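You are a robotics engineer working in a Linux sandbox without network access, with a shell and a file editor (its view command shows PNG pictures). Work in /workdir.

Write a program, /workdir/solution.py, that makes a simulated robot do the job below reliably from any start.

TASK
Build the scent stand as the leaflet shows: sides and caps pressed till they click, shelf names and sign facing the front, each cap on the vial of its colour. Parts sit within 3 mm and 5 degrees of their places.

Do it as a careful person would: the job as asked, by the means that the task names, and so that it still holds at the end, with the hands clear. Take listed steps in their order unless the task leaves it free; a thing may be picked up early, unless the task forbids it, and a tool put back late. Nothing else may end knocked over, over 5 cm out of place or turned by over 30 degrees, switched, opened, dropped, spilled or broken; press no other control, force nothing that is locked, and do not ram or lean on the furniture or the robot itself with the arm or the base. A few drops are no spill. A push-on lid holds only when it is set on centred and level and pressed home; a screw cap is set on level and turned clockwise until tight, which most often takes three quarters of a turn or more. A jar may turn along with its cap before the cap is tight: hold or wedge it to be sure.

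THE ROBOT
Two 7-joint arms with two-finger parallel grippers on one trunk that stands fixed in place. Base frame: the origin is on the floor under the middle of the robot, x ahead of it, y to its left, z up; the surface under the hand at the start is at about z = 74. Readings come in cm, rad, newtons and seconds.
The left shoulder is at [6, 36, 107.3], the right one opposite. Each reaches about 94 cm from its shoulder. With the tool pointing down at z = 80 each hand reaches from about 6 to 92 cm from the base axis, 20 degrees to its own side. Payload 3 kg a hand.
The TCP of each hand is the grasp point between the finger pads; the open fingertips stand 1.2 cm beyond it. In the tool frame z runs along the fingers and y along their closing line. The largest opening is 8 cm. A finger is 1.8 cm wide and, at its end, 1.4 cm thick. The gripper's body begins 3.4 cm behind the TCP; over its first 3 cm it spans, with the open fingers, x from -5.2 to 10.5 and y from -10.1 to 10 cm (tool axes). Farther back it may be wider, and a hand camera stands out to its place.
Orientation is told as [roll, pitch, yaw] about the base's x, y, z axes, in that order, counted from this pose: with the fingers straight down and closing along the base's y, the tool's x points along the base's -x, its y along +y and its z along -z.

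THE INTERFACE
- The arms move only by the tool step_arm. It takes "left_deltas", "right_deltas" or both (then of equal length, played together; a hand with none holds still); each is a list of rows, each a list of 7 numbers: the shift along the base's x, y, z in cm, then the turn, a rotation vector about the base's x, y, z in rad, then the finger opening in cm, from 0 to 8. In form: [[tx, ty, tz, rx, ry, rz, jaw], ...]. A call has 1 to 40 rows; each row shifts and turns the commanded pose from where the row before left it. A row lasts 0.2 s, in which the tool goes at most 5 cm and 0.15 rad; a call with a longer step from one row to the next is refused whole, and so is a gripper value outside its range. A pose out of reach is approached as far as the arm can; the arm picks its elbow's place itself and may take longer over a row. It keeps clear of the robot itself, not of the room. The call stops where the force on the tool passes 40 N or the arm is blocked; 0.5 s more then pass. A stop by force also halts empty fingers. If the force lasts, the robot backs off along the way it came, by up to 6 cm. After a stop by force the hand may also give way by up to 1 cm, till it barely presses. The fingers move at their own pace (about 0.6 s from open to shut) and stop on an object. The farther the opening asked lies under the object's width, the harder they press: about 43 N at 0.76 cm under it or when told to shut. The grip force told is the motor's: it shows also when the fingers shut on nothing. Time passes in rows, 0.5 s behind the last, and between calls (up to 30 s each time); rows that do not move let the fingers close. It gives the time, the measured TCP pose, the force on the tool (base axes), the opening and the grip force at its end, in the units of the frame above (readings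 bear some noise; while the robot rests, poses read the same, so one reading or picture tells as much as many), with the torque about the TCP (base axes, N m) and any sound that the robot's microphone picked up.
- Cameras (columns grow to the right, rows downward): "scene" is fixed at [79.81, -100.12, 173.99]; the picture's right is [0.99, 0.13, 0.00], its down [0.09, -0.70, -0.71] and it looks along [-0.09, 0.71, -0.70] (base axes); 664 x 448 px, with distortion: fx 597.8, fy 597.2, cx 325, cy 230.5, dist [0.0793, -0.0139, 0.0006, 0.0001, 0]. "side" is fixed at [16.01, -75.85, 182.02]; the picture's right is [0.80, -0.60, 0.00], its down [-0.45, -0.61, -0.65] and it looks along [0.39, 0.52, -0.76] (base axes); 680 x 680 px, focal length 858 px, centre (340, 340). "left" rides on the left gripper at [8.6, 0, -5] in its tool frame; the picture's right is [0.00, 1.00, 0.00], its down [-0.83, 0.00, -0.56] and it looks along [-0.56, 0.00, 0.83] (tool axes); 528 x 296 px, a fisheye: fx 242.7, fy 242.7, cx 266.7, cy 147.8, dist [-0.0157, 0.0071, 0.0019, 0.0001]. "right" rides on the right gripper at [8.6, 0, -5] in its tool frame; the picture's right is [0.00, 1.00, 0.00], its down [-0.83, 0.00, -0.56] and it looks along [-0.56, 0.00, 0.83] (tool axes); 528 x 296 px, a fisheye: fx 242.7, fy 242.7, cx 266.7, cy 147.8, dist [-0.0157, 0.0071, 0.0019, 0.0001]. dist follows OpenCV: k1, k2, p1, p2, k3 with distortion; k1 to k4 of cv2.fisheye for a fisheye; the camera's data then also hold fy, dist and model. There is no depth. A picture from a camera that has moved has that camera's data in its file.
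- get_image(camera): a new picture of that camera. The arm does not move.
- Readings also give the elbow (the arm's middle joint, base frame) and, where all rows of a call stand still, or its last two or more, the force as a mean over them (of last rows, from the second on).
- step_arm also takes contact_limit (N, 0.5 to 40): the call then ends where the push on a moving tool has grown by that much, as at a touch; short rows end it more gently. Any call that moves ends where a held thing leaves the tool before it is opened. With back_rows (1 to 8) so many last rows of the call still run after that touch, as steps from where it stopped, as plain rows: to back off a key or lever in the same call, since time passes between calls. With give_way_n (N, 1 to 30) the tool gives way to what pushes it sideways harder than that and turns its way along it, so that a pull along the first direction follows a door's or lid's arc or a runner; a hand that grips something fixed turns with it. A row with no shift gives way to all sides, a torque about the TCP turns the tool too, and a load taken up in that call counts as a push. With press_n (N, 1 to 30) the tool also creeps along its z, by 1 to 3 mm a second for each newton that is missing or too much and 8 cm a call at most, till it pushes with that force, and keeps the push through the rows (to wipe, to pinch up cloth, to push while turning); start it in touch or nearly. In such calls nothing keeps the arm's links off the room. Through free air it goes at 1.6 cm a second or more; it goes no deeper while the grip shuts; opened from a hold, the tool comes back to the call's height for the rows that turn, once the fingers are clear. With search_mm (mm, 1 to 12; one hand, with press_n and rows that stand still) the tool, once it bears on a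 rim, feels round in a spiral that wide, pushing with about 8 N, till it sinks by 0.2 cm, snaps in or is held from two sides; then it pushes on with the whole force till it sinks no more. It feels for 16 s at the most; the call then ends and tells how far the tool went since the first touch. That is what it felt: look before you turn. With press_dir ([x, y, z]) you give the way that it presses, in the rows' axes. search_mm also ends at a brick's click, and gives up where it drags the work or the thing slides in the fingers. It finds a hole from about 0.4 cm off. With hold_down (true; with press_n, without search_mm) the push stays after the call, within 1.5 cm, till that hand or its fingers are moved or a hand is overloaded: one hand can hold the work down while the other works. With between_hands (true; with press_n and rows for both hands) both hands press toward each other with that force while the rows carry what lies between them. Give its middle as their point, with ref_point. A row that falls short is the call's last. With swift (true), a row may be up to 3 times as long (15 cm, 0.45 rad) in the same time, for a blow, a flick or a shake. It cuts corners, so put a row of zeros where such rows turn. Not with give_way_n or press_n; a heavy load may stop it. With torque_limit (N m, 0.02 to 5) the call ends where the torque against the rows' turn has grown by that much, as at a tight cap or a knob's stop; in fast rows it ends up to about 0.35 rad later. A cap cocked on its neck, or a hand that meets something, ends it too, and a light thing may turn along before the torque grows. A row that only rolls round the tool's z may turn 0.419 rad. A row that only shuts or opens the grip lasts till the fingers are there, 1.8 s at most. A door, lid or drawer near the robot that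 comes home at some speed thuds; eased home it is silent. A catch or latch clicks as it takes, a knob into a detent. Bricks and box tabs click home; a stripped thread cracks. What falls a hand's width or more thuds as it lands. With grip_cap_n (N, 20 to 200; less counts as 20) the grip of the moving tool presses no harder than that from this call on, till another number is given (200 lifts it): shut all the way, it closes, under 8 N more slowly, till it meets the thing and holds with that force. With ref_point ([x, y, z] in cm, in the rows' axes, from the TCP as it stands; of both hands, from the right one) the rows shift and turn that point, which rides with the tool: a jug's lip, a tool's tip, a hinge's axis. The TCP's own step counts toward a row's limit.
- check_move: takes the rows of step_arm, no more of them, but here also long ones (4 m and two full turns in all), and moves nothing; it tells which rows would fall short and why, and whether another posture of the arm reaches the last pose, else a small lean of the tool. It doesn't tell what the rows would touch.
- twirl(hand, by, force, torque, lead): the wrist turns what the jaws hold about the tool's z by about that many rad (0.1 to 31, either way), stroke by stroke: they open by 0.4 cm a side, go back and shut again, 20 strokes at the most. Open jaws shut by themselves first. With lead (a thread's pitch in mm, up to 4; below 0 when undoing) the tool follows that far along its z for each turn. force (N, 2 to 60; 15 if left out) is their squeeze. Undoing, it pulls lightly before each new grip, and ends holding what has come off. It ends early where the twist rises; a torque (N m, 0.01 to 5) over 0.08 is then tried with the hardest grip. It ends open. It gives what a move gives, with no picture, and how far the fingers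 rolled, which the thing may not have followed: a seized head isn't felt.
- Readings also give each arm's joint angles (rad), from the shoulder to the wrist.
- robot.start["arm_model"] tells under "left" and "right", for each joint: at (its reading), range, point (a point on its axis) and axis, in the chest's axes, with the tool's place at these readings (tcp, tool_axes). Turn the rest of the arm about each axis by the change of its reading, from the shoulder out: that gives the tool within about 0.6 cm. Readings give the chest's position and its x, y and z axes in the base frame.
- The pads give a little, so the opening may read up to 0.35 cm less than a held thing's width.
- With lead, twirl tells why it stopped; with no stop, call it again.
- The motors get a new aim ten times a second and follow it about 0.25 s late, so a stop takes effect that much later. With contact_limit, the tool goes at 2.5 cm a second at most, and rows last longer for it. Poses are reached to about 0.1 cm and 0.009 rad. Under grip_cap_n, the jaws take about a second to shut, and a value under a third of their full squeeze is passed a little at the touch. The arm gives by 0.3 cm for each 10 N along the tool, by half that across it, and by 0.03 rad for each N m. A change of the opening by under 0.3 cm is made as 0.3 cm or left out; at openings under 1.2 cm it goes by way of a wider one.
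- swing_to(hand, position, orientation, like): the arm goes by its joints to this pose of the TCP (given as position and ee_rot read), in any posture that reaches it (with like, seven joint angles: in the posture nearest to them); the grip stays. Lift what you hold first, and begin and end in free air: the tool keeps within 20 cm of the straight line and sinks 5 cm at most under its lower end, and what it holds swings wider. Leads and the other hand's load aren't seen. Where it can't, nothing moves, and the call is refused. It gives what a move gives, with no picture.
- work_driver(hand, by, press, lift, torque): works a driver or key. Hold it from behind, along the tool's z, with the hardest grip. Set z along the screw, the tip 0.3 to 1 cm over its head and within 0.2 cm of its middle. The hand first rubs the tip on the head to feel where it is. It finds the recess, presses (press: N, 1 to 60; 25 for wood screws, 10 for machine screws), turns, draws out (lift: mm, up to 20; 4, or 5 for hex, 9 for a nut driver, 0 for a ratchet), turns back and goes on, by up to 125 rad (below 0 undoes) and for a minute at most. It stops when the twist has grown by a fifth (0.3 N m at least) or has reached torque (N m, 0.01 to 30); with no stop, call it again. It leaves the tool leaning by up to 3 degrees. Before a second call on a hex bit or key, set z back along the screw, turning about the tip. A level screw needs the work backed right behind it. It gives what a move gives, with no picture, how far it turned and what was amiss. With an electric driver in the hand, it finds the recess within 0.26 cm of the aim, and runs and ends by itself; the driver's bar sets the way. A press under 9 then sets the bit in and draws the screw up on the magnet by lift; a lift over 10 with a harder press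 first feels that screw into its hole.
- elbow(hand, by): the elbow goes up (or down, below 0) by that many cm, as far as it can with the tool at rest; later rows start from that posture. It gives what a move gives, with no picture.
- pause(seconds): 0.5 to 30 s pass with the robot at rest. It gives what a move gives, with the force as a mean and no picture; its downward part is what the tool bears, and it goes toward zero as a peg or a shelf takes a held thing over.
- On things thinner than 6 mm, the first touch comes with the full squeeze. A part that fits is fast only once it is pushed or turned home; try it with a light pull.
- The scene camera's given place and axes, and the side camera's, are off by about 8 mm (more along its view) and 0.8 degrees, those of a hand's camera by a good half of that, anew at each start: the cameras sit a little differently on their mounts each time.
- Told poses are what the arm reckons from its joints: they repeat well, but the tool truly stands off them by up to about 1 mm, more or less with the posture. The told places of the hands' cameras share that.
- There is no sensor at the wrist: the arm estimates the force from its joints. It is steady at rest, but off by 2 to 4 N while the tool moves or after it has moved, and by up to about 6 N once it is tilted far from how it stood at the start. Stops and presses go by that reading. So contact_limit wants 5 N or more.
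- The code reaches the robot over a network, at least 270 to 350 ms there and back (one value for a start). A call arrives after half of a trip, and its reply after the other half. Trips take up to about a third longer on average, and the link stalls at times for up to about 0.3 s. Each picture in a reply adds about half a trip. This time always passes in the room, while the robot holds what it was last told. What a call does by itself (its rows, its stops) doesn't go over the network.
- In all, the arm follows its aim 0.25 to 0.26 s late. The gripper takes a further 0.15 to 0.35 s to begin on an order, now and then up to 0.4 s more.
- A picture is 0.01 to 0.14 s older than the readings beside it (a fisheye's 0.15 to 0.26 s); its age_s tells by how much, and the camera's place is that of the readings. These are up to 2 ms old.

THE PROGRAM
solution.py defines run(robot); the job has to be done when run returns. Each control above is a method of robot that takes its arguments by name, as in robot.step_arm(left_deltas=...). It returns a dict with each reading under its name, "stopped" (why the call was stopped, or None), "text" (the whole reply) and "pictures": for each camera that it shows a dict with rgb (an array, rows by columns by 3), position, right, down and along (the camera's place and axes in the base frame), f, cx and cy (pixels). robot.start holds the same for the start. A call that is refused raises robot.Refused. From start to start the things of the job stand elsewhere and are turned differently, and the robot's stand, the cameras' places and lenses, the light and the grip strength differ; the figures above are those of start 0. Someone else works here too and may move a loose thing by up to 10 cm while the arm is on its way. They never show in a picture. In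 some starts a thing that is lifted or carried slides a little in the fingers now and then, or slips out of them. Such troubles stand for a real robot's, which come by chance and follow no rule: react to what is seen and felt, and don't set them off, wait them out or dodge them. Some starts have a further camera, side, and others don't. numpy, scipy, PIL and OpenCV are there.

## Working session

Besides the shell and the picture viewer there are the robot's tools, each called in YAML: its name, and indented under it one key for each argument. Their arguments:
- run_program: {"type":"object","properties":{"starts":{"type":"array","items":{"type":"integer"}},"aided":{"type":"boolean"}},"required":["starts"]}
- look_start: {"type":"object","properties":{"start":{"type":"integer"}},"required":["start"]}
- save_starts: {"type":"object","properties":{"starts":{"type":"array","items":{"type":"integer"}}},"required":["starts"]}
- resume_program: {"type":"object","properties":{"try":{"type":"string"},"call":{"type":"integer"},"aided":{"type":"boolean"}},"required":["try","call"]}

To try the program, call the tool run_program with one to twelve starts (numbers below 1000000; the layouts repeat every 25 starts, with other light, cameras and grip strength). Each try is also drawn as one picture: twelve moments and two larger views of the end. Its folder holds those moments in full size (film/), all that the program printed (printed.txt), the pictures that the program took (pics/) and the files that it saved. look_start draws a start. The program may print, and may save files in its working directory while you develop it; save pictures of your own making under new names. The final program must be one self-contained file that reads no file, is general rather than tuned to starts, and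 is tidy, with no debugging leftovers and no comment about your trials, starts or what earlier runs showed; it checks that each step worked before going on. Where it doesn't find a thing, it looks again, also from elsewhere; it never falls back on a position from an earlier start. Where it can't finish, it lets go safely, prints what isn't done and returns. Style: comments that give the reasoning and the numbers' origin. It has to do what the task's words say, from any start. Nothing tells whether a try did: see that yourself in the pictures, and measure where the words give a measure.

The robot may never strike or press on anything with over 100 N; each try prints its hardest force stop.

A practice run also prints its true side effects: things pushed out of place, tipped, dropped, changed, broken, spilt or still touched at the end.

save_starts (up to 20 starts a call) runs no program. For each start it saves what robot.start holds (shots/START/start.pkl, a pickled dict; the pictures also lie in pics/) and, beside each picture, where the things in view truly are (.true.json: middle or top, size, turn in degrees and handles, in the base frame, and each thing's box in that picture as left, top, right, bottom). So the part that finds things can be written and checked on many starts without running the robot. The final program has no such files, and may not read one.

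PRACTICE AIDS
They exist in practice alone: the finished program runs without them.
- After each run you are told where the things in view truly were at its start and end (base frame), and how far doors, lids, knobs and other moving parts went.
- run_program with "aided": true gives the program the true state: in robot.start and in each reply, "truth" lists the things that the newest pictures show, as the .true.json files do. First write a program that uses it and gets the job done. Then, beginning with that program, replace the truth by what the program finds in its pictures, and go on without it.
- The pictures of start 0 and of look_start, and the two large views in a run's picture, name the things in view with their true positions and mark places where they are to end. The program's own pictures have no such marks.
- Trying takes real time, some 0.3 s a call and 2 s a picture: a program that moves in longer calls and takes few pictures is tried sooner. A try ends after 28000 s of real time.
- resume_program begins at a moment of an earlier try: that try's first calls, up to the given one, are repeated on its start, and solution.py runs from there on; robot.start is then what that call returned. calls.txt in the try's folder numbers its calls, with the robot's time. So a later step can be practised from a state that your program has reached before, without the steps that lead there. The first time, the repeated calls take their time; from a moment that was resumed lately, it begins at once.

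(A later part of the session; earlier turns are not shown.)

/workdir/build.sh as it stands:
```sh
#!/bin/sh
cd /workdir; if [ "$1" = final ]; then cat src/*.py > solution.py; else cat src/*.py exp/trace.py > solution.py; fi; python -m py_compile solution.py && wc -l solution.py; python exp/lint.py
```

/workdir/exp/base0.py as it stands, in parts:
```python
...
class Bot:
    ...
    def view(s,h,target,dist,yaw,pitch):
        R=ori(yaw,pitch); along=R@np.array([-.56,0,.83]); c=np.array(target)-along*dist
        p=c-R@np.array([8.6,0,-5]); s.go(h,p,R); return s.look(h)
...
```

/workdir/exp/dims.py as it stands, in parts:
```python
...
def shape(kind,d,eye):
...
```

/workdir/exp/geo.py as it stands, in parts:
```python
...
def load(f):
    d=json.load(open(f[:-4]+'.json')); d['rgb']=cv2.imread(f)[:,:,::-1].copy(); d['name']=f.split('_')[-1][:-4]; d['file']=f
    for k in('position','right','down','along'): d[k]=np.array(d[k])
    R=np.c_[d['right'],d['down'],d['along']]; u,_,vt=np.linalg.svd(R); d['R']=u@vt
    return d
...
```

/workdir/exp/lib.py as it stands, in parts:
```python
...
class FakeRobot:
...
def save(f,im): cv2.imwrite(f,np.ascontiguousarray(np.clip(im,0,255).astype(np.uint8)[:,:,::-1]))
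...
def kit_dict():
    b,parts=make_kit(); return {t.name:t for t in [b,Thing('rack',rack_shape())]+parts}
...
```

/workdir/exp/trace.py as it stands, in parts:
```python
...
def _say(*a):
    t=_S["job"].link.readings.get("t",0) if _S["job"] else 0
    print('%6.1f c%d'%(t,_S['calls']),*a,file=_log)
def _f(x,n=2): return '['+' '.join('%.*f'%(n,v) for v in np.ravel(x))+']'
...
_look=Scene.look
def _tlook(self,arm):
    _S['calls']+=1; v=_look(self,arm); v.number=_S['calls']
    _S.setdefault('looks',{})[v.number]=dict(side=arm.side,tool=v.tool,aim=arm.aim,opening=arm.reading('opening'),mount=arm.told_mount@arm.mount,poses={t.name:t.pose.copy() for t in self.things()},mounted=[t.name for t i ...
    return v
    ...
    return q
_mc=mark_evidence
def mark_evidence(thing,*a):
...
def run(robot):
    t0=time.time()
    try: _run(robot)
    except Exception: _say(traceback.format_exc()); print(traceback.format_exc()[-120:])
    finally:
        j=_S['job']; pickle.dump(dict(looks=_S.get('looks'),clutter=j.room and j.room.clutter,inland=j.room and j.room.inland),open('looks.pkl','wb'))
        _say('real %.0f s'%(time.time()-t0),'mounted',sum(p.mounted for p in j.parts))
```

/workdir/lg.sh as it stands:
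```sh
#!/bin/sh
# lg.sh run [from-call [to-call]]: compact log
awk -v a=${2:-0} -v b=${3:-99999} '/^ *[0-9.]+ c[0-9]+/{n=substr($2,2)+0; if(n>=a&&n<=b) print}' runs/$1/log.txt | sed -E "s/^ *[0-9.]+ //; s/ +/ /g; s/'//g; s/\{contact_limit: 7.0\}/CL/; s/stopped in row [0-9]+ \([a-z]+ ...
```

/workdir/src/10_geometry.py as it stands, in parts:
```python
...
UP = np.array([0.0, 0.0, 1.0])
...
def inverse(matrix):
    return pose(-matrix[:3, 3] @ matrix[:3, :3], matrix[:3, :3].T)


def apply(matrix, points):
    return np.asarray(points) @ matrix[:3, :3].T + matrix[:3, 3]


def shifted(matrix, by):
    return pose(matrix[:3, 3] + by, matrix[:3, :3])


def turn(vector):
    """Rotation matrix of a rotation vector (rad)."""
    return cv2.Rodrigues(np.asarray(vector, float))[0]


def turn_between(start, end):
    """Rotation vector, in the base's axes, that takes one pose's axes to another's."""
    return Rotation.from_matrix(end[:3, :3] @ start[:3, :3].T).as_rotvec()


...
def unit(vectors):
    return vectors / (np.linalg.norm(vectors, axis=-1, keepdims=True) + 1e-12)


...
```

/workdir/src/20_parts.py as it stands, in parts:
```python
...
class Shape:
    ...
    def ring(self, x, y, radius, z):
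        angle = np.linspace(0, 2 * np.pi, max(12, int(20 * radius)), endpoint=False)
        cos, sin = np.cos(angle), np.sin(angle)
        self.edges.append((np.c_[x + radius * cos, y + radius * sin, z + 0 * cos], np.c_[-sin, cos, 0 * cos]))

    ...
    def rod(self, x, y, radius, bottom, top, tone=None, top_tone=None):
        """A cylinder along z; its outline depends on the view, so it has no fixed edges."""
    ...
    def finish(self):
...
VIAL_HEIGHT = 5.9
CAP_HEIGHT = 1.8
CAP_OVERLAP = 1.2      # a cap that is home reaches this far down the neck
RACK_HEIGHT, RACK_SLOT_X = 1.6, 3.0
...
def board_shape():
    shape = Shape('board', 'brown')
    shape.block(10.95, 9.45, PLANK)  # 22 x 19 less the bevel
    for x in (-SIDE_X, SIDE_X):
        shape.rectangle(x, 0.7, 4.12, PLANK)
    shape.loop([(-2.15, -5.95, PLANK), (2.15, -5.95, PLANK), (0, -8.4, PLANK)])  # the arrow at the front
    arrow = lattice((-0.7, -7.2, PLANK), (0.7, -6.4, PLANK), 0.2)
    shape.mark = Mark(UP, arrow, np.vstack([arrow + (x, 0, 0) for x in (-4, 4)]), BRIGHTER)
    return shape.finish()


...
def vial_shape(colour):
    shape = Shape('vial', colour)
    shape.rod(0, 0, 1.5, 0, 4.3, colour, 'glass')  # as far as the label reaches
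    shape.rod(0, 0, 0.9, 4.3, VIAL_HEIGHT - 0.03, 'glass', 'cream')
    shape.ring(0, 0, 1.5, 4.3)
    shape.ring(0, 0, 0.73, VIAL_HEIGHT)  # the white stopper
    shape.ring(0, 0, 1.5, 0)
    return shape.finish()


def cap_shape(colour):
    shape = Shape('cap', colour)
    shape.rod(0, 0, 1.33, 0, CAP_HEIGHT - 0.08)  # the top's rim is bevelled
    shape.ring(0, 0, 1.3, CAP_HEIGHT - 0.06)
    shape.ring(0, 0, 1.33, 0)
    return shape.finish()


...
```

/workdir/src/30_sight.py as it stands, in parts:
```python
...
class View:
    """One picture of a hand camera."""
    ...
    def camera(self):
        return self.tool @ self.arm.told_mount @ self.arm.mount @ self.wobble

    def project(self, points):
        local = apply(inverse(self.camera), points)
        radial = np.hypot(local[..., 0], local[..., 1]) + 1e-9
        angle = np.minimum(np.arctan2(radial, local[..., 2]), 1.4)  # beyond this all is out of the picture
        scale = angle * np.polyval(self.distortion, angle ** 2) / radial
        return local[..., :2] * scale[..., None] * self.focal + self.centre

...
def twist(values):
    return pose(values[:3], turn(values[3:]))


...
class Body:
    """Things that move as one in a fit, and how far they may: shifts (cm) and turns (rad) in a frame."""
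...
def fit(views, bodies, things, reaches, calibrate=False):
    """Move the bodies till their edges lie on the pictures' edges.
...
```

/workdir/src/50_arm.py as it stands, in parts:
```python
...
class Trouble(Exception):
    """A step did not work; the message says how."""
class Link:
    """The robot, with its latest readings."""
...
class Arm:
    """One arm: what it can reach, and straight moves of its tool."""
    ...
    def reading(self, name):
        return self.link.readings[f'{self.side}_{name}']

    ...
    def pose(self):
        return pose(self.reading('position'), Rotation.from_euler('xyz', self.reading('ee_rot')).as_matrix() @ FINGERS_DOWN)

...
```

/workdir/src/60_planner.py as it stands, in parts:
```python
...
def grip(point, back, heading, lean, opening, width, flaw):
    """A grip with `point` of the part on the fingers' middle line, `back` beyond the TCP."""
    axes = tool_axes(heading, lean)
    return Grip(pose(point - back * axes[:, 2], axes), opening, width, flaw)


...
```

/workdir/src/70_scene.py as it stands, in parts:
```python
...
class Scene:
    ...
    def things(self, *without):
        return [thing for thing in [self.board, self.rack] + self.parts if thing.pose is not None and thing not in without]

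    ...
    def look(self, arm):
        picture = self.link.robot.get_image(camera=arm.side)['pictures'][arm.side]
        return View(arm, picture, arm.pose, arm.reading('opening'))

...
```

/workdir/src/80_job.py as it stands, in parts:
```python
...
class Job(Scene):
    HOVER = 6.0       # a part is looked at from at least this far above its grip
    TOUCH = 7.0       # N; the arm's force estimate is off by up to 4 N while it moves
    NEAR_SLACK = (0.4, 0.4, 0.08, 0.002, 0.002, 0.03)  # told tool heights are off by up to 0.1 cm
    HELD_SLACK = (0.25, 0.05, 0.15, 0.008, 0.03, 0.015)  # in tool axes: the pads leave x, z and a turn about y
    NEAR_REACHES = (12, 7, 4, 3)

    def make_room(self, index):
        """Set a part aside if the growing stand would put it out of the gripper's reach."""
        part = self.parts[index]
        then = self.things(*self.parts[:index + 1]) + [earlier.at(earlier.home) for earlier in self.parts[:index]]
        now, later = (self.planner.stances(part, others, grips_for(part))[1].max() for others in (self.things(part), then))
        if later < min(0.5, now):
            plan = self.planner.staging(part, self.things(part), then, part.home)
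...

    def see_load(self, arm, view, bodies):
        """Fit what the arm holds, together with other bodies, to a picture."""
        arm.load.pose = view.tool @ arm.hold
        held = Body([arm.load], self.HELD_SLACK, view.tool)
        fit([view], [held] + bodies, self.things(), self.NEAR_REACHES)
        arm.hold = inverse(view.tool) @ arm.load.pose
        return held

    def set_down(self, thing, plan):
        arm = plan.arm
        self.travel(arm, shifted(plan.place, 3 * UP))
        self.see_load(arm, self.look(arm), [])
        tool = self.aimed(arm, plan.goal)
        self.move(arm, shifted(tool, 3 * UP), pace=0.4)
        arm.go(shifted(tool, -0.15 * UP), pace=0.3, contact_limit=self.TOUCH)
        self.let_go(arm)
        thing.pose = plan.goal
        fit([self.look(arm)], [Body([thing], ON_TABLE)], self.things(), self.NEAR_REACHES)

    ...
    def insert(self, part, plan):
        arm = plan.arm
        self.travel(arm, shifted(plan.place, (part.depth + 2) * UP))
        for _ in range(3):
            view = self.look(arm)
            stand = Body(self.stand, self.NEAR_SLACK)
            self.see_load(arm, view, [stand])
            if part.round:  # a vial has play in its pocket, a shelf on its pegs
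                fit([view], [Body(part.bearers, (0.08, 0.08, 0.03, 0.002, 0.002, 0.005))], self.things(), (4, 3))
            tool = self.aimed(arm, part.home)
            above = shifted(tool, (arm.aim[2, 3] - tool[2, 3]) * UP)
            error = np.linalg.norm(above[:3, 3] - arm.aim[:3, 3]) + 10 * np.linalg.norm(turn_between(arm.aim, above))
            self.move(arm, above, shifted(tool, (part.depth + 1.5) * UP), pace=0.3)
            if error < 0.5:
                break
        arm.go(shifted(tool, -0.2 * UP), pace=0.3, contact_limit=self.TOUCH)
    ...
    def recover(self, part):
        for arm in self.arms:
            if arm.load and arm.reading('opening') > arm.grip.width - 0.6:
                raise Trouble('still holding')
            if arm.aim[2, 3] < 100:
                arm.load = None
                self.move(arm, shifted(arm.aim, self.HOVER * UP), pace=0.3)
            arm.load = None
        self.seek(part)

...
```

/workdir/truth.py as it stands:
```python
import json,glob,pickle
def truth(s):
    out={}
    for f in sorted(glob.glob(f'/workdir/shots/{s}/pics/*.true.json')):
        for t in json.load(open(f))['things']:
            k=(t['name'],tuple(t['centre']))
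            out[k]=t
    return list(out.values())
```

```bash
cd /workdir; ./lg.sh 016_start6 147 | grep -vE ' (r|l) (\[|relax)|insert' | grep -vE 'CL .* open (4|3\.[2-9])' | cut -c1-135
```

```text
c147 take sign right 1.00 h4 l-0 > h166 l0 grip[-3.0 0 3.6]
c150 fit 150 sign [.11 .03 .05] [0 0 .1] s.95/.95 n85
c152 r CL [70.27 -8.32 77.62] F [-3.5 0 -.3] open 3.16 
c156 fit 156 sign [0 .03 -.05] [0 .3 -.1] s.96/.96 n26 board+ [.09 -.05 .11] [-.1 0 0] s.88/.85 n291
c158 r CL [54.40 15.72 94.02] F [-1.5 .8 .6] open 1.8 TOUCH
c159 r {P8, gw2} [54.25 15.76 93.79] F [-4.1 1.7 3.4] open 1.8 
c160 r {P10, search_mm: 4} [54.22 15.80 92.87] F [-2.6 2.1 .5] open 1.8 stopped in row 6 (right hand): it sank and bears again, or is h
c160 == sign short -.12 []
c164 fit 164 board+ [-.01 .02 .04] [-.1 0 -.1] s.92/.86 n411
c164 fit 164 sign [-.06 .02 0] [-.1 -.5 0] s.95/.78 n77
c164 take orange vial right 1.00 h0 l0 > h76 l0 grip[0 .0 3.6]
c166 fit 166 orange vial [.06 .08 .04] [0 0 0] s.89/.84 n63
c172 fit 172 orange vial [-.33 -.01 .05] [0 -3.2 0] s.59/.31 n29 board+ [-.09 .11 -.05] [.1 .1 .1] s.72/.66 n696
c172 fit 172 brown shelf [.01 -.04 .02] [.1 0 .1] s.72/.65 n274
c174 fit 174 orange vial [.04 -.01 -.01] [.1 -.5 0] s.62/.36 n29 board+ [.04 -.07 0] [.2 -.1 .1] s.65/.59 n579
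c174 fit 174 brown shelf [.01 -.02 .01] [.1 0 0] s.65/.60 n258
c176 r CL [50.07 1.96 82.94] F [-2.3 -1.1 .9] open 2.98 TOUCH
c177 r {P8, gw2} [50.08 1.98 82.93] F [-2.0 -1.3 7.0] open 2.98 
c178 r {P10, search_mm: 4} [50.34 2.25 81.90] F [-2.7 -.9 1.3] open 2.98 stopped in row 6 (right hand): it sank and bears again, or is 
c178 == orange vial short -.13 []
c182 fit 182 board+ [.04 -.16 -.02] [0 .0 .6] s.72/.68 n753
c182 fit 182 orange vial [.01 -.15 .10] [-.7 .1 0] s.83/.77 n41
c182 take blue vial right 1.00 h-60 l-5 > h77 l-4 grip[0 .0 3.6]
c184 fit 184 blue vial [.09 -.03 .02] [0 0 0] s.79/.70 n62
c190 fit 190 blue vial [-.13 0 -.01] [.1 -1.2 0] s.57/.53 n28 board+ [.02 .03 .01] [.1 .1 0] s.66/.60 n642
c190 fit 190 brown shelf [0 -.08 .01] [.1 0 -.1] s.72/.64 n232
c192 r CL [58.10 .41 81.99] F [1.1 4.7 1.9] open 3.0 
c192 == blue vial short -.02 []
c195 fit 195 board+ [0 -.01 .02] [0 0 0] s.74/.69 n712
c195 fit 195 blue vial [-.07 -.10 .07] [-1.3 -.1 0] s.88/.82 n42
c195 take red vial right 1.00 h0 l0 > h77 l1 grip[0 .0 3.6]
c197 fit 197 red vial [.09 .03 .03] [0 0 0] s.77/.72 n62
c203 fit 203 red vial [.05 0 -.05] [.2 0 0] s.52/.46 n31 board+ [-.04 .06 -.05] [-.1 -.1 0] s.75/.71 n727
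c203 fit 203 pink shelf [.03 .03 -.02] [0 0 -.3] s.80/.77 n272
c205 r CL [51.45 7.44 84.94] F [-1.2 -2.0 3.7] open 2.98 
c205 == red vial short -.01 []
c208 fit 208 board+ [0 -.03 0] [-.1 0 -.1] s.81/.76 n781
c208 fit 208 red vial [-.02 -.09 .10] [-.6 .2 0] s.84/.77 n44
c208 take purple vial right 1.00 h30 l15 > h92 l15 grip[-.1 0 4.0]
c210 fit 210 purple vial [.01 .11 .02] [0 0 0] s.82/.80 n66
c216 fit 216 purple vial [-.10 .03 -.08] [-.1 -.6 0] s.68/.48 n34 board+ [-.03 -.06 -.04] [-.1 .2 -.1] s.77/.75 n785
c216 fit 216 pink shelf [.04 0 0] [.1 .1 0] s.79/.74 n245
c218 r CL [59.32 5.38 85.22] F [-3.3 -1.9 4.3] open 2.95 
c218 == purple vial short .03 []
c221 fit 221 board+ [.02 -.06 .04] [.1 0 .4] s.76/.69 n801
c221 fit 221 purple vial [.03 -.23 .15] [.4 -.2 0] s.84/.81 n49
c221 take yellow vial left 1.00 h165 l-20 > h-103 l-20 grip[.2 0 4.0]
c224 fit 224 yellow vial [-.03 .03 -.02] [0 .0 0] s.80/.67 n45
c230 fit 230 yellow vial [.16 .03 -.16] [.1 -1.0 .2] s.74/.61 n39 board+ [.03 .10 -.02] [-.2 0 -.3] s.86/.83 n417
c230 fit 230 cream shelf [-.02 .01 0] [0 0 0] s1.00/1.00 n113
c232 l CL [52.48 12.22 88.31] F [-.9 -.1 -.5] open 2.88 TOUCH
c232 == yellow vial short .13 []
c235 fit 235 board+ [.08 -.04 -.01] [0 -.1 0] s.81/.78 n461
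c235 fit 235 yellow vial [0 .04 .03] [.3 -.3 0] s.80/.71 n25
c235 take green vial right 1.00 h90 l30 > h77 l30 grip[-.2 0 3.9]
c238 fit 238 green vial [-.09 .17 .05] [0 0 0] s.81/.78 n70
c244 fit 244 green vial [.01 .04 -.07] [-.1 0 .1] s.69/.58 n32 board+ [-.13 .10 0] [0 0 -.2] s.90/.84 n442
c244 fit 244 cream shelf [.03 -.03 .02] [0 .0 -.1] s.88/.78 n185
c246 r CL [60.35 10.44 88.32] F [-1.9 -2.5 1.6] open 2.88 
c246 == green vial short -.01 []
c249 fit 249 board+ [0 -.04 .01] [.1 .2 .5] s.68/.54 n529
c249 fit 249 green vial [0 -.12 .03] [0 -.1 0] s.81/.81 n53
c249 take orange cap left 1.00 h-165 l5 > h32 l5 grip[-.1 0 1.5]
c252 fit 252 orange cap [.05 .01 -.02] [0 0 0] s.77/.71 n31
c258 fit 258 orange cap [0 .03 -.07] [0 1.9 0] s.82/.77 n22 board+ [.05 .09 0] [.1 -.1 -.1] s.76/.74 n669
c258 fit 258 orange vial [.01 -.05 0] [0 .0 0] s.84/.76 n37
c260 l CL [50.25 2.08 84.58] F [-1.5 -.6 6.7] open 2.62 
c261 l {P30, gw2} [50.32 2.08 84.28] F [-.3 .3 31.1] open 2.62 heard: snap
c261 == orange cap short -.27 [heard: snap]
c265 fit 265 board+ [.01 -.05 .04] [0 -.1 -.2] s.79/.78 n769
c265 fit 265 orange cap [.03 0 -.11] [-.2 -.2 0] s.70/.68 n27
c265 take blue cap right 1.00 h45 l0 > h77 l1 grip[0 .0 1.4]
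c268 fit 268 blue cap [-.01 .04 -.01] [0 0 0] s.77/.71 n30
c274 fit 274 blue cap [.03 .02 -.16] [0 2.6 0] s.85/.83 n20 board+ [-.01 -.07 -.06] [.1 0 .1] s.79/.76 n713
c274 fit 274 blue vial [-.02 0 .01] [0 0 0] s.90/.86 n41
c276 fit 276 blue cap [.02 .01 -.01] [0 .5 0] s.89/.84 n18 board+ [-.01 .05 .03] [.1 0 0] s.65/.57 n662
c276 fit 276 blue vial [-.02 0 .01] [0 0 .0] s.72/.72 n43
c278 r CL [58.05 .39 84.42] F [-.9 -1.8 .5] open 2.6 TOUCH
c279 r {P30, gw2} [58.08 .53 84.18] F [-1.5 -.4 32.3] open 2.6 heard: snap
c279 == blue cap short -.10 [heard: snap]
c283 fit 283 board+ [-.04 -.01 -.03] [0 .2 .2] s.81/.77 n836
c283 fit 283 blue cap [.04 .12 -.10] [1.4 -.5 0] s1.00/1.00 n30
c283 take red cap right 1.00 h60 l0 > h62 l1 grip[0 .0 1.4]
c285 fit 285 red cap [.04 .02 -.02] [0 0 0] s.73/.70 n30
c291 fit 291 red cap [.20 .02 -.28] [0 .9 0] s.71/.79 n24 board+ [.03 -.12 .12] [-.2 -.1 -.3] s.74/.69 n788
c291 fit 291 red vial [-.04 -.03 0] [0 0 .0] s.86/.77 n37
c293 r CL [51.47 7.45 87.36] F [-1.9 -.6 6.3] open 2.62 
c294 r {P30, gw2} [51.49 7.38 87.18] F [-1.0 1.1 28.9] open 2.62 heard: snap
c294 == red cap short -.05 [heard: snap]
c298 fit 298 board+ [-.01 .08 -.06] [0 0 0] s.77/.72 n771
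c298 fit 298 red cap [.11 .09 -.18] [1.3 -.8 0] s.93/.87 n27
c298 take purple cap right 1.00 h-180 l10 > h62 l10 grip[-.1 0 1.5]
c300 fit 300 purple cap [.04 -.07 -.03] [0 0 0] s.79/.72 n33
c306 fit 306 purple cap [.04 .02 -.10] [0 .4 0] s.76/.82 n25 board+ [.04 .01 -.05] [0 .1 .4] s.82/.78 n792
c306 fit 306 purple vial [0 -.08 0] [0 .0 0] s.88/.81 n42
c308 r CL [59.31 5.35 87.58] F [-1.6 -.1 1.6] open 2.6 TOUCH
c309 r {P30, gw2} [59.32 5.40 87.36] F [-2.6 -2.0 30.4] open 2.6 heard: snap
c309 == purple cap short -.08 [heard: snap]
c313 fit 313 board+ [-.02 .02 .03] [0 .1 -.1] s.82/.77 n825
c313 fit 313 purple cap [.03 .09 -.12] [-1.4 .7 0] s.75/.70 n36
c313 take yellow cap left 1.00 h-135 l-10 > h-103 l-10 grip[.1 0 1.6]
c316 fit 316 yellow cap [-.06 -.11 -.02] [0 0 0] s.61/.59 n28
c322 fit 322 yellow cap [.03 .04 .07] [-.1 .2 0] s.67/.61 n21 board+ [0 -.04 -.07] [-.3 0 -.4] s.76/.74 n560
c322 fit 322 yellow vial [-.01 .01 0] [0 0 0] s.73/.66 n22
c324 l CL [52.52 12.32 90.73] F [-1.2 -.9 2.2] open 2.6 
c325 l {P30, gw2} [52.54 12.23 90.42] F [-.4 1.2 28.5] open 2.6 heard: snap
c325 == yellow cap short -.39 [heard: snap]
c329 fit 329 board+ [.03 -.02 -.03] [0 0 0] s.81/.81 n569
c329 fit 329 yellow cap [0 .01 -.02] [.1 0 0] s.85/.77 n13
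c329 take green cap left 1.00 h150 l-10 > h-103 l-10 grip[.1 0 1.6]
c331 fit 331 green cap [.10 .16 0] [0 .0 0] s.66/.61 n29
c337 fit 337 green cap [-.13 .04 .07] [-.1 0 0] s.70/.66 n23 board+ [-.04 -.06 -.06] [-.1 .1 .1] s.75/.75 n545
c337 fit 337 green vial [.06 .02 0] [0 0 .0] s.70/.70 n20
c339 l CL [60.43 10.48 90.77] F [-.5 -.4 .4] open 2.58 TOUCH
c340 l {P30, gw2} [60.40 10.44 90.60] F [-.6 .3 29.3] open 2.58 heard: snap
c340 == green cap short -.14 [heard: snap]
c344 fit 344 board+ [.05 .02 .02] [.1 0 0] s.80/.80 n545
c344 fit 344 green cap [-.02 -.04 -.08] [.3 .3 0] s.80/.75 n15
c345 real 381 s mounted 18
```

View /workdir/runs/016_start6/film.png

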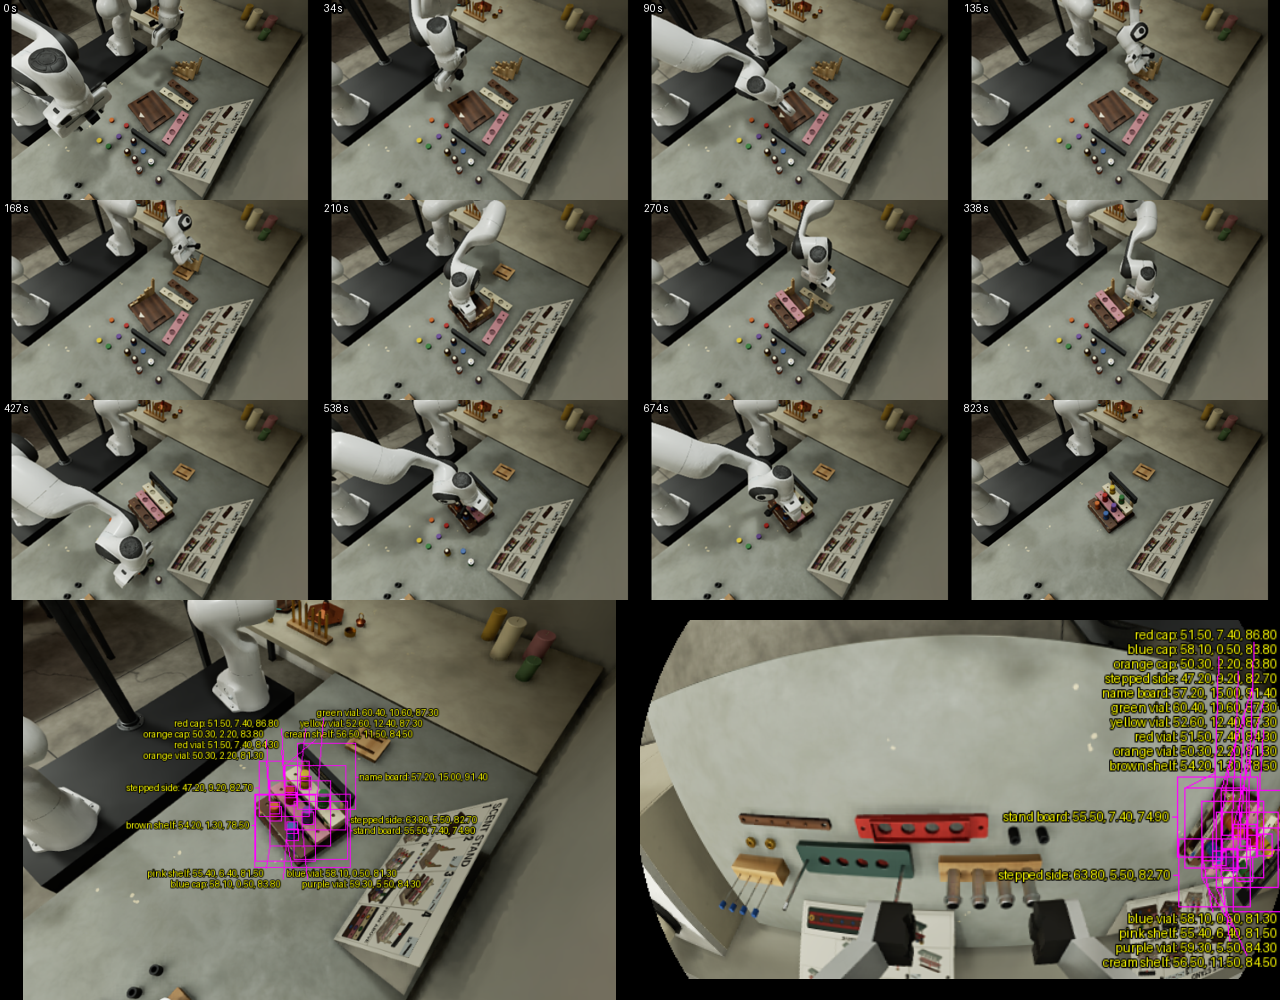

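```bash
cd /workdir/runs/016_start6; python - <<'EOF'
import cv2,numpy as np
ims=[cv2.imread('fit%03d.jpg'%n)[200:592,330:730] for n in (172,203,230,258,291,322)]
cv2.imwrite('/workdir/v/a.png',np.vstack([np.hstack(ims[:3]),np.hstack(ims[3:])]))
EOF
```

```text
(no output)
```

View /workdir/v/a.png

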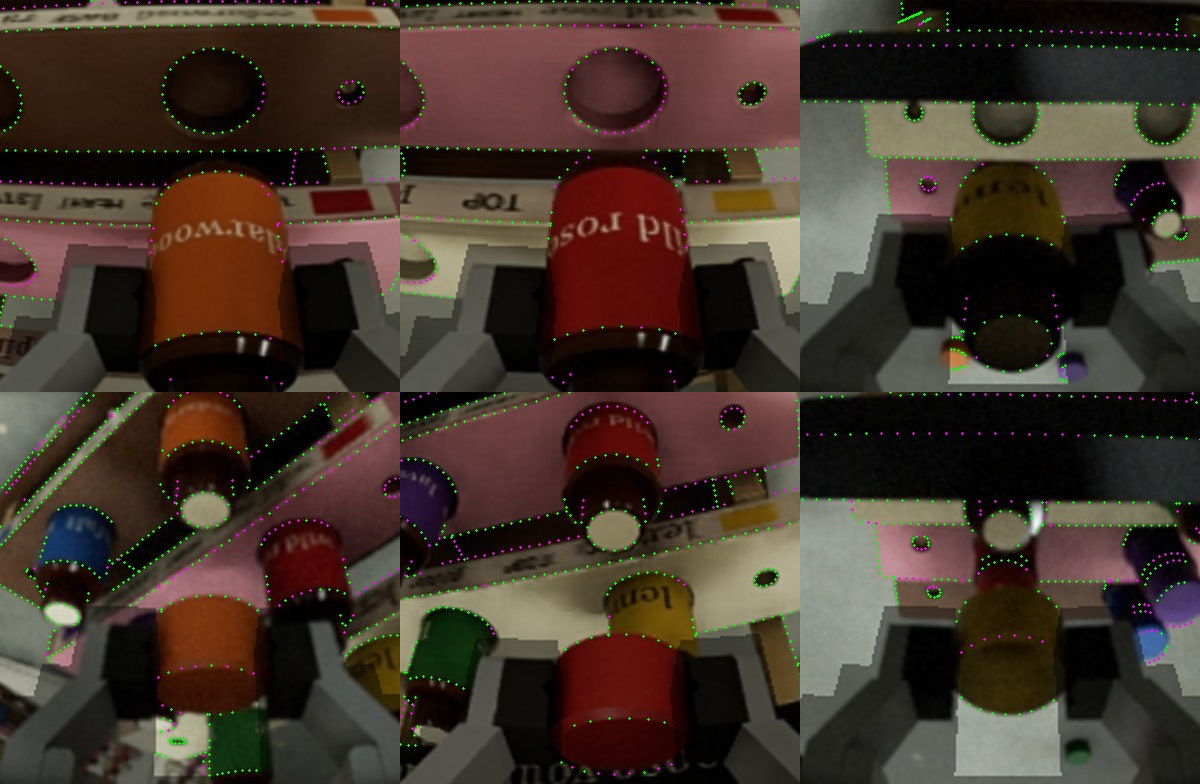

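```bash
cd /workdir; cat > exp/runs.py <<'EOF'
from exp.lib import *
import json,os
from PIL import Image
def load_run(run):
    """views of a traced run by call number; view.L has the beliefs at that look"""
    s=int(run.split('start')[1]); D=pickle.load(open(f'/workdir/runs/{run}/looks.pkl','rb')); views={}
    ck=sorted(glob.glob(f'/workdir/runs/{run}/ck*.pkl'))
    class R: Refused=Exception; start=pickle.load(open(ck[0],'rb'))['start'] if ck else FakeRobot(s).start
    link=Link(R); arms={k:Arm(link,k) for k in('left','right')}
    files=sorted((f for f in glob.glob(f'/workdir/runs/{run}/pics/*.png') if not os.path.basename(f).startswith('000')),key=lambda f:int(os.path.basename(f).split('_')[0]))
    files=files[len(files)-len(D['looks']):]
    for (n,L),f in zip(D['looks'].items(),files):
        j=json.load(open(f[:-4]+'.json')); j['rgb']=np.array(Image.open(f).convert('RGB')); a=arms[L['side']]; assert L['side'] in f
        a.mount=inverse(a.told_mount)@L['mount']; v=View(a,j,L['tool'],L['opening']); v.L=L; v.number=n; views[n]=v
    return arms,views,D
def kit_at(v):
    kit=kit_dict()
    for k,p in v.L['poses'].items(): kit[k].pose=p.copy(); kit[k].mounted=k in v.L['mounted']
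    if v.L['load']: kit[v.L['load']].pose=v.tool@v.L['hold']
    return kit,[t for t in kit.values() if t.pose is not None]
EOF
cat > exp/t_prof.py <<'EOF'
from exp.runs import *
arms,views,D=load_run('016_start6'); ims=[]
def strip(v,t,H):
    # plane through the axis, facing the camera sideways (silhouette) and the front generator
    P=t.pose; eye=apply(inverse(P),v.camera[:3,3]); d=unit(eye*(1,1,0)); e=np.cross(UP,d); R=t.shape.rods[0][2]
    a,z=np.meshgrid(np.radians(np.arange(-40,40,1.)),np.arange(H,-.5,-.0125))
    pts=R*(np.cos(a)[...,None]*d+np.sin(a)[...,None]*e)+z[...,None]*UP; u=v.project(apply(P,pts)).astype(np.float32)
    im=255*(np.clip(cv2.remap(v.rgb,u[...,0],u[...,1],cv2.INTER_CUBIC),0,255)/255)**.55
    for zz in np.arange(0,H,.5): im[int((H-zz)/.0125),:(14 if zz%1==0 else 6)]=255
    return np.pad(im,((0,0),(0,3),(0,0)),constant_values=255)
for n in (172,190,203,216,230,244): kit,T=kit_at(views[n]); ims.append(strip(views[n],kit[views[n].L['load']],6))
for n in (258,274,291,306,322,337): kit,T=kit_at(views[n]); ims.append(strip(views[n],kit[views[n].L['load']],6))
save('v/a.png',np.hstack(ims))
EOF
python -m exp.t_prof
```

```text
(no output)
```

View /workdir/v/a.png

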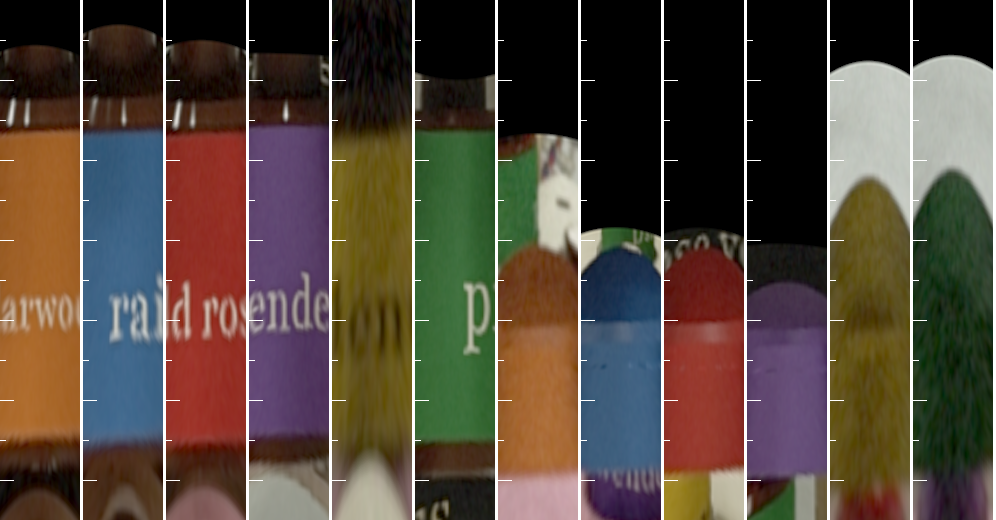

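```bash
cd /workdir; python - <<'EOF'
def sub(f,a,b):
    s=open(f).read(); assert s.count(a)>=1,(f,a); open(f,'w').write(s.replace(a,b))
f='src/20_parts.py'
s=open(f).read(); i=s.index("    shape.rod(0, 0, 1.5, 0, 4.3"); j=s.index("    return shape.finish()",i)
s=s[:i]+'''    shape.rod(0, 0, 1.5, 0, 4.5, colour, 'glass')
    shape.rod(0, 0, 0.9, 4.5, VIAL_HEIGHT - 0.03, 'glass', 'cream')
    for z in (0.08, 0.48, 4.36):  # the bevelled foot, and the label's edges
        shape.ring(0, 0, 1.5, z)
    shape.ring(0, 0, 0.73, VIAL_HEIGHT)  # the white stopper
'''+s[j:]
s=s.replace("shape.ring(0, 0, 1.33, 0)","shape.ring(0, 0, 1.33, 0.05)").replace("CAP_OVERLAP = 1.2 ","CAP_OVERLAP = 1.35")
open(f,'w').write(s)
s=open('src/35_finder.py').read()
s+='''HELD_SLACK = (0.25, 0.04, 0.25, 0.01, 0.04, 0.015)  # in tool axes: flat pads leave x, z and a turn about y


def held_pose(thing, view, things):
    """Where a thing truly is in the fingers that see it, and the share of its edges that bear this out.

    It may have slid between the pads, so the fit starts from many such slides.  The pose that it had
    is preferred a little, and kept unless the fit moves the thing by more than its own error.
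    """
    before, best = thing.pose, (-1, None, 0)
    slides = itertools.product((0, -0.5, 0.5, -1, 1), (0, 0.5, 1), (0, -0.12, 0.12, -0.25, 0.25))
    for x, z, angle in slides:
        thing.pose = view.tool @ pose((x, 0, z), turn((0, angle, 0))) @ inverse(view.tool) @ before
        body = Body([thing], HELD_SLACK, view.tool)
        fit([view], [body], things, (9, 5, 3))
        gone = np.linalg.norm(apply(thing.pose, thing.shape.skin) - apply(before, thing.shape.skin), axis=1).mean()
        merit = (body.support + body.weakest) / 2 * body.samples / (body.samples + 5) - 0.12 * np.sqrt(gone)
        best = max(best, (merit, thing.pose if gone > 0.15 else before, body.support), key=lambda option: option[0])
    thing.pose = before
    return best[1:]


'''
open('src/35_finder.py','w').write(s)
EOF
cat > exp/t_held.py <<'EOF'
from exp.runs import *
rng=np.random.default_rng(0)
for run in sys.argv[1:]:
    arms,views,D=load_run(run)
    for n,v in views.items():
        if not v.L['load']: continue
        kit,T=kit_at(v); t=kit[v.L['load']]; P0=t.pose.copy(); o=[]; t0=time.time()
        def desc(P):
            M=inverse(v.tool)@P@inverse(P0)@v.tool; return '%5.2f %5.2f %4.0f'%(M[0,3],M[2,3],np.degrees(turn_between(np.eye(4),M)[1]))
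        for k in range(3):
            x,z,a=(0,0,0) if k==0 else (rng.uniform(-.6,.6),-rng.uniform(0,1),rng.uniform(-.2,.2)*(rng.random()<.5))
            t.pose=v.tool@pose((x,0,z),turn((0,a,0)))@inverse(v.tool)@P0
            P,s=held_pose(t,v,T); o.append(desc(P)+' s%.2f'%s)
        print(n,'%-12s'%t.name,*o,'%.1fs'%((time.time()-t0)/3),sep=' | ')
EOF
python -m exp.t_held 016_start6 > /tmp/a.txt & python -m exp.t_held 015_start6 015_start0 > /tmp/b.txt; wait; cat /tmp/a.txt /tmp/b.txt
```

```text
156 | sign         |  0.00  0.00   -0 s0.96 |  0.17 -0.09    0 s1.00 |  0.38 -0.10   -0 s1.00 | 1.3s
172 | orange vial  | -0.00  0.00    0 s0.91 |  0.39 -0.33   -4 s0.94 |  0.28 -0.24   -3 s0.97 | 1.3s
174 | orange vial  |  0.58 -0.22    1 s0.94 |  0.64 -0.27    0 s0.94 |  0.59 -0.23    1 s0.94 | 1.1s
190 | blue vial    | -0.35  0.28    2 s0.69 |  0.40 -0.32   -3 s0.77 |  0.25 -0.20   -2 s0.75 | 1.3s
203 | red vial     | -0.00 -0.00    0 s0.70 |  0.18 -0.12   -1 s0.72 |  0.29 -0.21   -2 s0.74 | 1.6s
216 | purple vial  |  0.06 -0.15   -2 s1.00 |  0.24 -0.29   -4 s1.00 |  0.27 -0.32   -4 s1.00 | 1.6s
230 | yellow vial  |  0.34 -0.23    0 s0.71 |  0.33 -0.23    0 s0.71 |  0.34 -0.22    0 s0.74 | 1.7s
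244 | green vial   |  0.19 -0.18   -4 s0.83 |  0.14 -0.14   -4 s0.83 |  0.08 -0.07   -2 s0.86 | 1.0s
258 | orange cap   |  0.15 -0.16    3 s0.90 |  0.12 -0.14    3 s0.90 |  0.13 -0.15    3 s0.90 | 1.7s
274 | blue cap     |  0.14 -0.18    5 s0.90 |  0.10 -0.15    5 s0.85 |  0.10 -0.17    4 s0.90 | 1.4s
276 | blue cap     |  0.25 -0.13    1 s0.91 |  0.41 -0.28   -1 s1.00 |  0.77 -0.60   -6 s1.00 | 1.3s
291 | red cap      |  0.21 -0.21    4 s0.91 |  0.51 -0.47    0 s0.95 |  0.40 -0.39    1 s0.95 | 1.8s
306 | purple cap   |  0.30 -0.26    3 s1.00 |  0.28 -0.25    3 s1.00 |  0.32 -0.27    3 s1.00 | 1.8s
322 | yellow cap   | -0.00  0.00    0 s0.95 | -0.03  0.03    5 s0.95 |  0.05 -0.01    4 s0.91 | 1.9s
337 | green cap    |  0.00 -0.00   -0 s0.77 | -0.15 -0.01    6 s0.76 | -0.08 -0.06    7 s0.77 | 1.8s
44 | left side    | -0.13  0.15   -1 s0.84 | -0.12  0.09   -1 s0.86 | -0.11  0.14   -0 s0.83 | 1.2s
59 | right side   | -0.14  0.14   -0 s0.82 | -0.14  0.07   -0 s0.84 | -0.14  0.11   -0 s0.79 | 1.3s
75 | brown shelf  | -0.00  0.00   -0 s0.80 | -0.11 -0.02    1 s0.79 | -0.11 -0.02    1 s0.80 | 1.7s
89 | pink shelf   | -0.34  0.03   -0 s0.80 | -0.30  0.00    0 s0.80 | -0.19 -0.07    0 s0.72 | 1.5s
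91 | pink shelf   | -0.03 -0.17    4 s0.77 | -0.05 -0.16    4 s0.79 | -0.71 -0.78   25 s0.90 | 1.5s
93 | pink shelf   | -0.00 -0.00    0 s0.64 |  0.29 -0.43    5 s0.78 |  0.30 -0.43    5 s0.79 | 1.5s
129 | cream shelf  |  0.00  0.00   -0 s0.85 | -0.10  0.02    1 s0.85 | -0.10  0.02    1 s0.86 | 1.1s
142 | cream shelf  |  0.00 -0.00    0 s0.80 |  0.09 -0.00   -0 s0.75 |  0.08  0.00   -0 s0.76 | 1.5s
45 | pink shelf   | -0.00 -0.00   -0 s0.83 | -1.20 -0.84    7 s0.95 | -0.16 -0.11   -0 s0.82 | 0.7s
58 | left side    | -0.04  0.01   -2 s0.81 | -0.04  0.01   -2 s0.82 | -0.04  0.01   -2 s0.82 | 1.2s
75 | right side   |  0.00  0.00   -0 s0.63 | -0.31 -0.16   -3 s0.63 |  0.02 -0.65   -3 s0.63 | 1.5s
91 | brown shelf  | -0.00  0.00    0 s0.70 | -0.13 -0.01    0 s0.70 | -0.13 -0.01    0 s0.69 | 1.2s
105 | pink shelf   |  0.00 -0.00   -0 s0.73 |  0.07 -0.06   -1 s0.75 | -0.10  0.00    0 s0.71 | 1.3s
```

```bash
cd /workdir; python - <<'EOF'
def sub(f,a,b):
    s=open(f).read(); assert s.count(a)>=1,(f,a); open(f,'w').write(s.replace(a,b))
s=open('src/35_finder.py').read(); i=s.index('HELD_SLACK =')
s=s[:i]+'''HELD_SLACK = (0.04, 0.03, 0.5, 0.01, 0.03, 0.015)  # flat pads let a thing slide down, and swing about the closing line


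def held_pose(thing, view, things):
    """Where a thing truly is in the fingers that see it, and the share of its edges that bear this out.

    It may have slid between the pads, so the fit starts from many such slides.  The pose that it had
    is preferred a little, and kept unless the fit moves the thing by more than its own error.
    """
    before, best = thing.pose, (-1, None, 0)
    level = unit(np.cross(view.tool[:3, 1], UP))
    frame = pose(view.tool[:3, 3], np.c_[level, view.tool[:3, 1], np.cross(level, view.tool[:3, 1])])
    for drop, swing in itertools.product((0, 0.4, 0.8, 1.2), (0, -0.1, 0.1, -0.2, 0.2)):
        thing.pose = frame @ twist([0, 0, -drop, 0, swing, 0]) @ inverse(frame) @ before
        body = Body([thing], HELD_SLACK, frame)
        fit([view], [body], things, (9, 5, 3))
        gone = np.linalg.norm(apply(thing.pose, thing.shape.skin) - apply(before, thing.shape.skin), axis=1).mean()
        merit = (body.support + body.weakest) / 2 * body.samples / (body.samples + 5) - 0.25 * np.sqrt(gone)
        best = max(best, (merit, thing.pose if gone > 0.15 else before, body.support), key=lambda option: option[0])
    thing.pose = before
    return best[1:]


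'''
open('src/35_finder.py','w').write(s)
f='src/80_job.py'
s=open(f).read(); i=s.index("    def see_load("); j=s.index("    def set_down(")
s=s[:i]+'''    def see_load(self, arm, view):
        """Correct the pose in which the arm holds its load."""
        arm.load.pose = view.tool @ arm.hold
        arm.load.pose, support = held_pose(arm.load, view, self.things())
        arm.hold = inverse(view.tool) @ arm.load.pose
        return support

'''+s[j:]
s=s.replace("self.see_load(arm, self.look(arm), [])","self.see_load(arm, self.look(arm))")
s=s.replace("""            stand = Body(self.stand, self.NEAR_SLACK)
            self.see_load(arm, view, [stand])
""","""            self.see_load(arm, view)
            fit([view], [Body(self.stand, self.NEAR_SLACK)], self.things(), self.NEAR_REACHES)
""")
s=s.replace("    HELD_SLACK = (0.25, 0.05, 0.15, 0.008, 0.03, 0.015)  # in tool axes: the pads leave x, z and a turn about y\n","")
s=s.replace("""            if arm.load and arm.reading('opening') > arm.grip.width - 0.6:
                raise Trouble('still holding')
""","""            if arm.load and arm.reading('opening') > arm.grip.width - 0.8:
                raise Trouble('still holding')
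""")
open(f,'w').write(s)
f='exp/trace.py'
sub(f,"_mc=mark_evidence",'''_hp=held_pose
def held_pose(thing,view,things):
    _S['quiet']=True; P0=thing.pose; P,s=_hp(thing,view,things); _S['quiet']=False
    M=inverse(view.tool)@P@inverse(P0)@view.tool; tr=''
    for t in _S.get('truth') or []:
        d=np.array(t['centre'])-apply(P0,thing.shape.middle)
        if np.linalg.norm(d)<2.5 and t['name'].split()[-1]=={'sign':'board'}.get(thing.kind,thing.kind): tr='TRUE off base%s size%s'%(_f(d),_f(t['size'],1))
    _say('   held',view.number,thing.name,_f(M[:3,3]),_f(np.degrees(turn_between(np.eye(4),M)),1),'s%.2f'%s,tr)
    return P,s
_mc=mark_evidence''')
sub(f,"_S['calls']+=1; v=_look(self,arm); v.number=_S['calls']","""_S['calls']+=1; robot=self.link.robot
    class Spy:
        def get_image(s,**k): r=robot.get_image(**k); _S['truth']=r.get('truth'); return r
    self.link.robot=Spy()
    try: v=_look(self,arm)
    finally: self.link.robot=robot
    v.number=_S['calls']""")
sub(f,"hold=arm.hold)","hold=arm.hold,truth=_S['truth'])")
sub(f,"print(traceback.format_exc()[-120:])","print(traceback.format_exc().strip().split('\\n')[-1][-80:])")
sub('exp/t_held.py',"t.pose=v.tool@pose((x,0,z),turn((0,a,0)))@inverse(v.tool)@P0","t.pose=shifted(v.tool@pose((0,0,0),turn((0,a,0)))@inverse(v.tool)@P0,-z*UP)")
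EOF
./build.sh; python -m exp.t_held 016_start6 > /tmp/a.txt & python -m exp.t_held 015_start0 > /tmp/b.txt; wait; cat /tmp/a.txt /tmp/b.txt | tr -s ' ' | sed 's/-*0\.00/0/g'; python -c "
from truth import truth; print(truth(0)[2])"
```

```text
1652 solution.py
unused {'angle_between'}
156 | sign | 0 0 -0 s0.96 | -0.04 -0.20 -1 s1.00 | 0.12 -0.22 -1 s1.00 | 0.4s
172 | orange vial | 0 0 0 s0.91 | 0.20 -0.18 -2 s0.97 | 0 -0.02 -1 s0.91 | 0.4s
174 | orange vial | 0.04 0.16 4 s0.83 | 0.10 -0.68 -12 s0.62 | -0.08 0.26 7 s0.78 | 0.3s
190 | blue vial | 0 0 -0 s0.68 | -0.02 -0.20 6 s0.63 | 0.02 -0.23 5 s0.63 | 0.4s
203 | red vial | 0 0 0 s0.69 | 0.10 -0.06 -1 s0.69 | 0.18 -0.12 -2 s0.72 | 0.5s
216 | purple vial | 0 0 -0 s0.97 | 0.01 -0.11 -1 s0.95 | 0.16 -0.22 -4 s1.00 | 0.5s
230 | yellow vial | 0 0 -0 s0.39 | 0.22 -0.19 -1 s0.70 | -0.02 0.08 2 s0.49 | 0.5s
244 | green vial | 0 0 -0 s0.72 | 0.02 -0.04 -2 s0.69 | 0.04 -0.06 -2 s0.74 | 0.3s
258 | orange cap | 0 0 0 s0.79 | -0.06 0.03 6 s0.80 | 0 0.04 -5 s0.83 | 0.5s
274 | blue cap | 0 0 -0 s0.67 | -0.08 0 6 s0.64 | 0.11 -0.17 4 s0.90 | 0.4s
276 | blue cap | 0 0 0 s0.75 | 0.04 0.06 -6 s0.76 | 0.05 -0.19 -5 s0.78 | 0.4s
291 | red cap | 0 0 0 s0.79 | 0.08 -0.13 -5 s0.62 | 0.09 -0.14 -5 s0.78 | 0.5s
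306 | purple cap | 0 0 -0 s0.92 | 0.08 -0.05 -4 s0.96 | 0.02 -0.01 -4 s0.96 | 0.5s
322 | yellow cap | 0 0 0 s0.86 | -0.06 0.05 5 s0.82 | 0 0.03 3 s0.91 | 0.5s
337 | green cap | 0 0 -0 s0.62 | 0 -0.02 -0 s0.62 | 0.01 -0.07 8 s0.57 | 0.5s
45 | pink shelf | 0 0 -0 s0.82 | -0.08 -0.06 0 s0.83 | -0.09 -0.05 0 s0.80 | 0.2s
58 | left side | -0.04 0 -2 s0.84 | 0.07 0 0 s0.66 | -0.04 0.02 -1 s0.82 | 0.4s
75 | right side | 0 0 -0 s0.66 | -0.04 -0.04 1 s0.44 | -0.09 0.10 -1 s0.62 | 0.5s
91 | brown shelf | 0 0 0 s0.66 | -0.02 -0.03 -0 s0.66 | 0.02 -0.04 -0 s0.63 | 0.4s
105 | pink shelf | 0 0 -0 s0.73 | 0.07 -0.06 -1 s0.75 | 0.07 -0.06 -0 s0.75 | 0.3s
{'name': 'orange vial', 'centre': [84.2, -35.1, 76.9], 'size': [3.0, 3.0, 5.9], 'yaw': 39.0, 'tilt': 0, 'foot_top_z': [74.0, 79.9], 'box': [529, 416, 555, 452]}
```

```bash
cd /workdir; sed -i "s/tr='TRUE off base%s size%s'%(_f(d),_f(t\['size'\],1))/tr='TRUE off%s tilt %s'%(_f(d),t['tilt'])/" exp/trace.py; grep -c "tilt %s" exp/trace.py; ./build.sh
```

```text
1
1652 solution.py
unused {'angle_between'}
```

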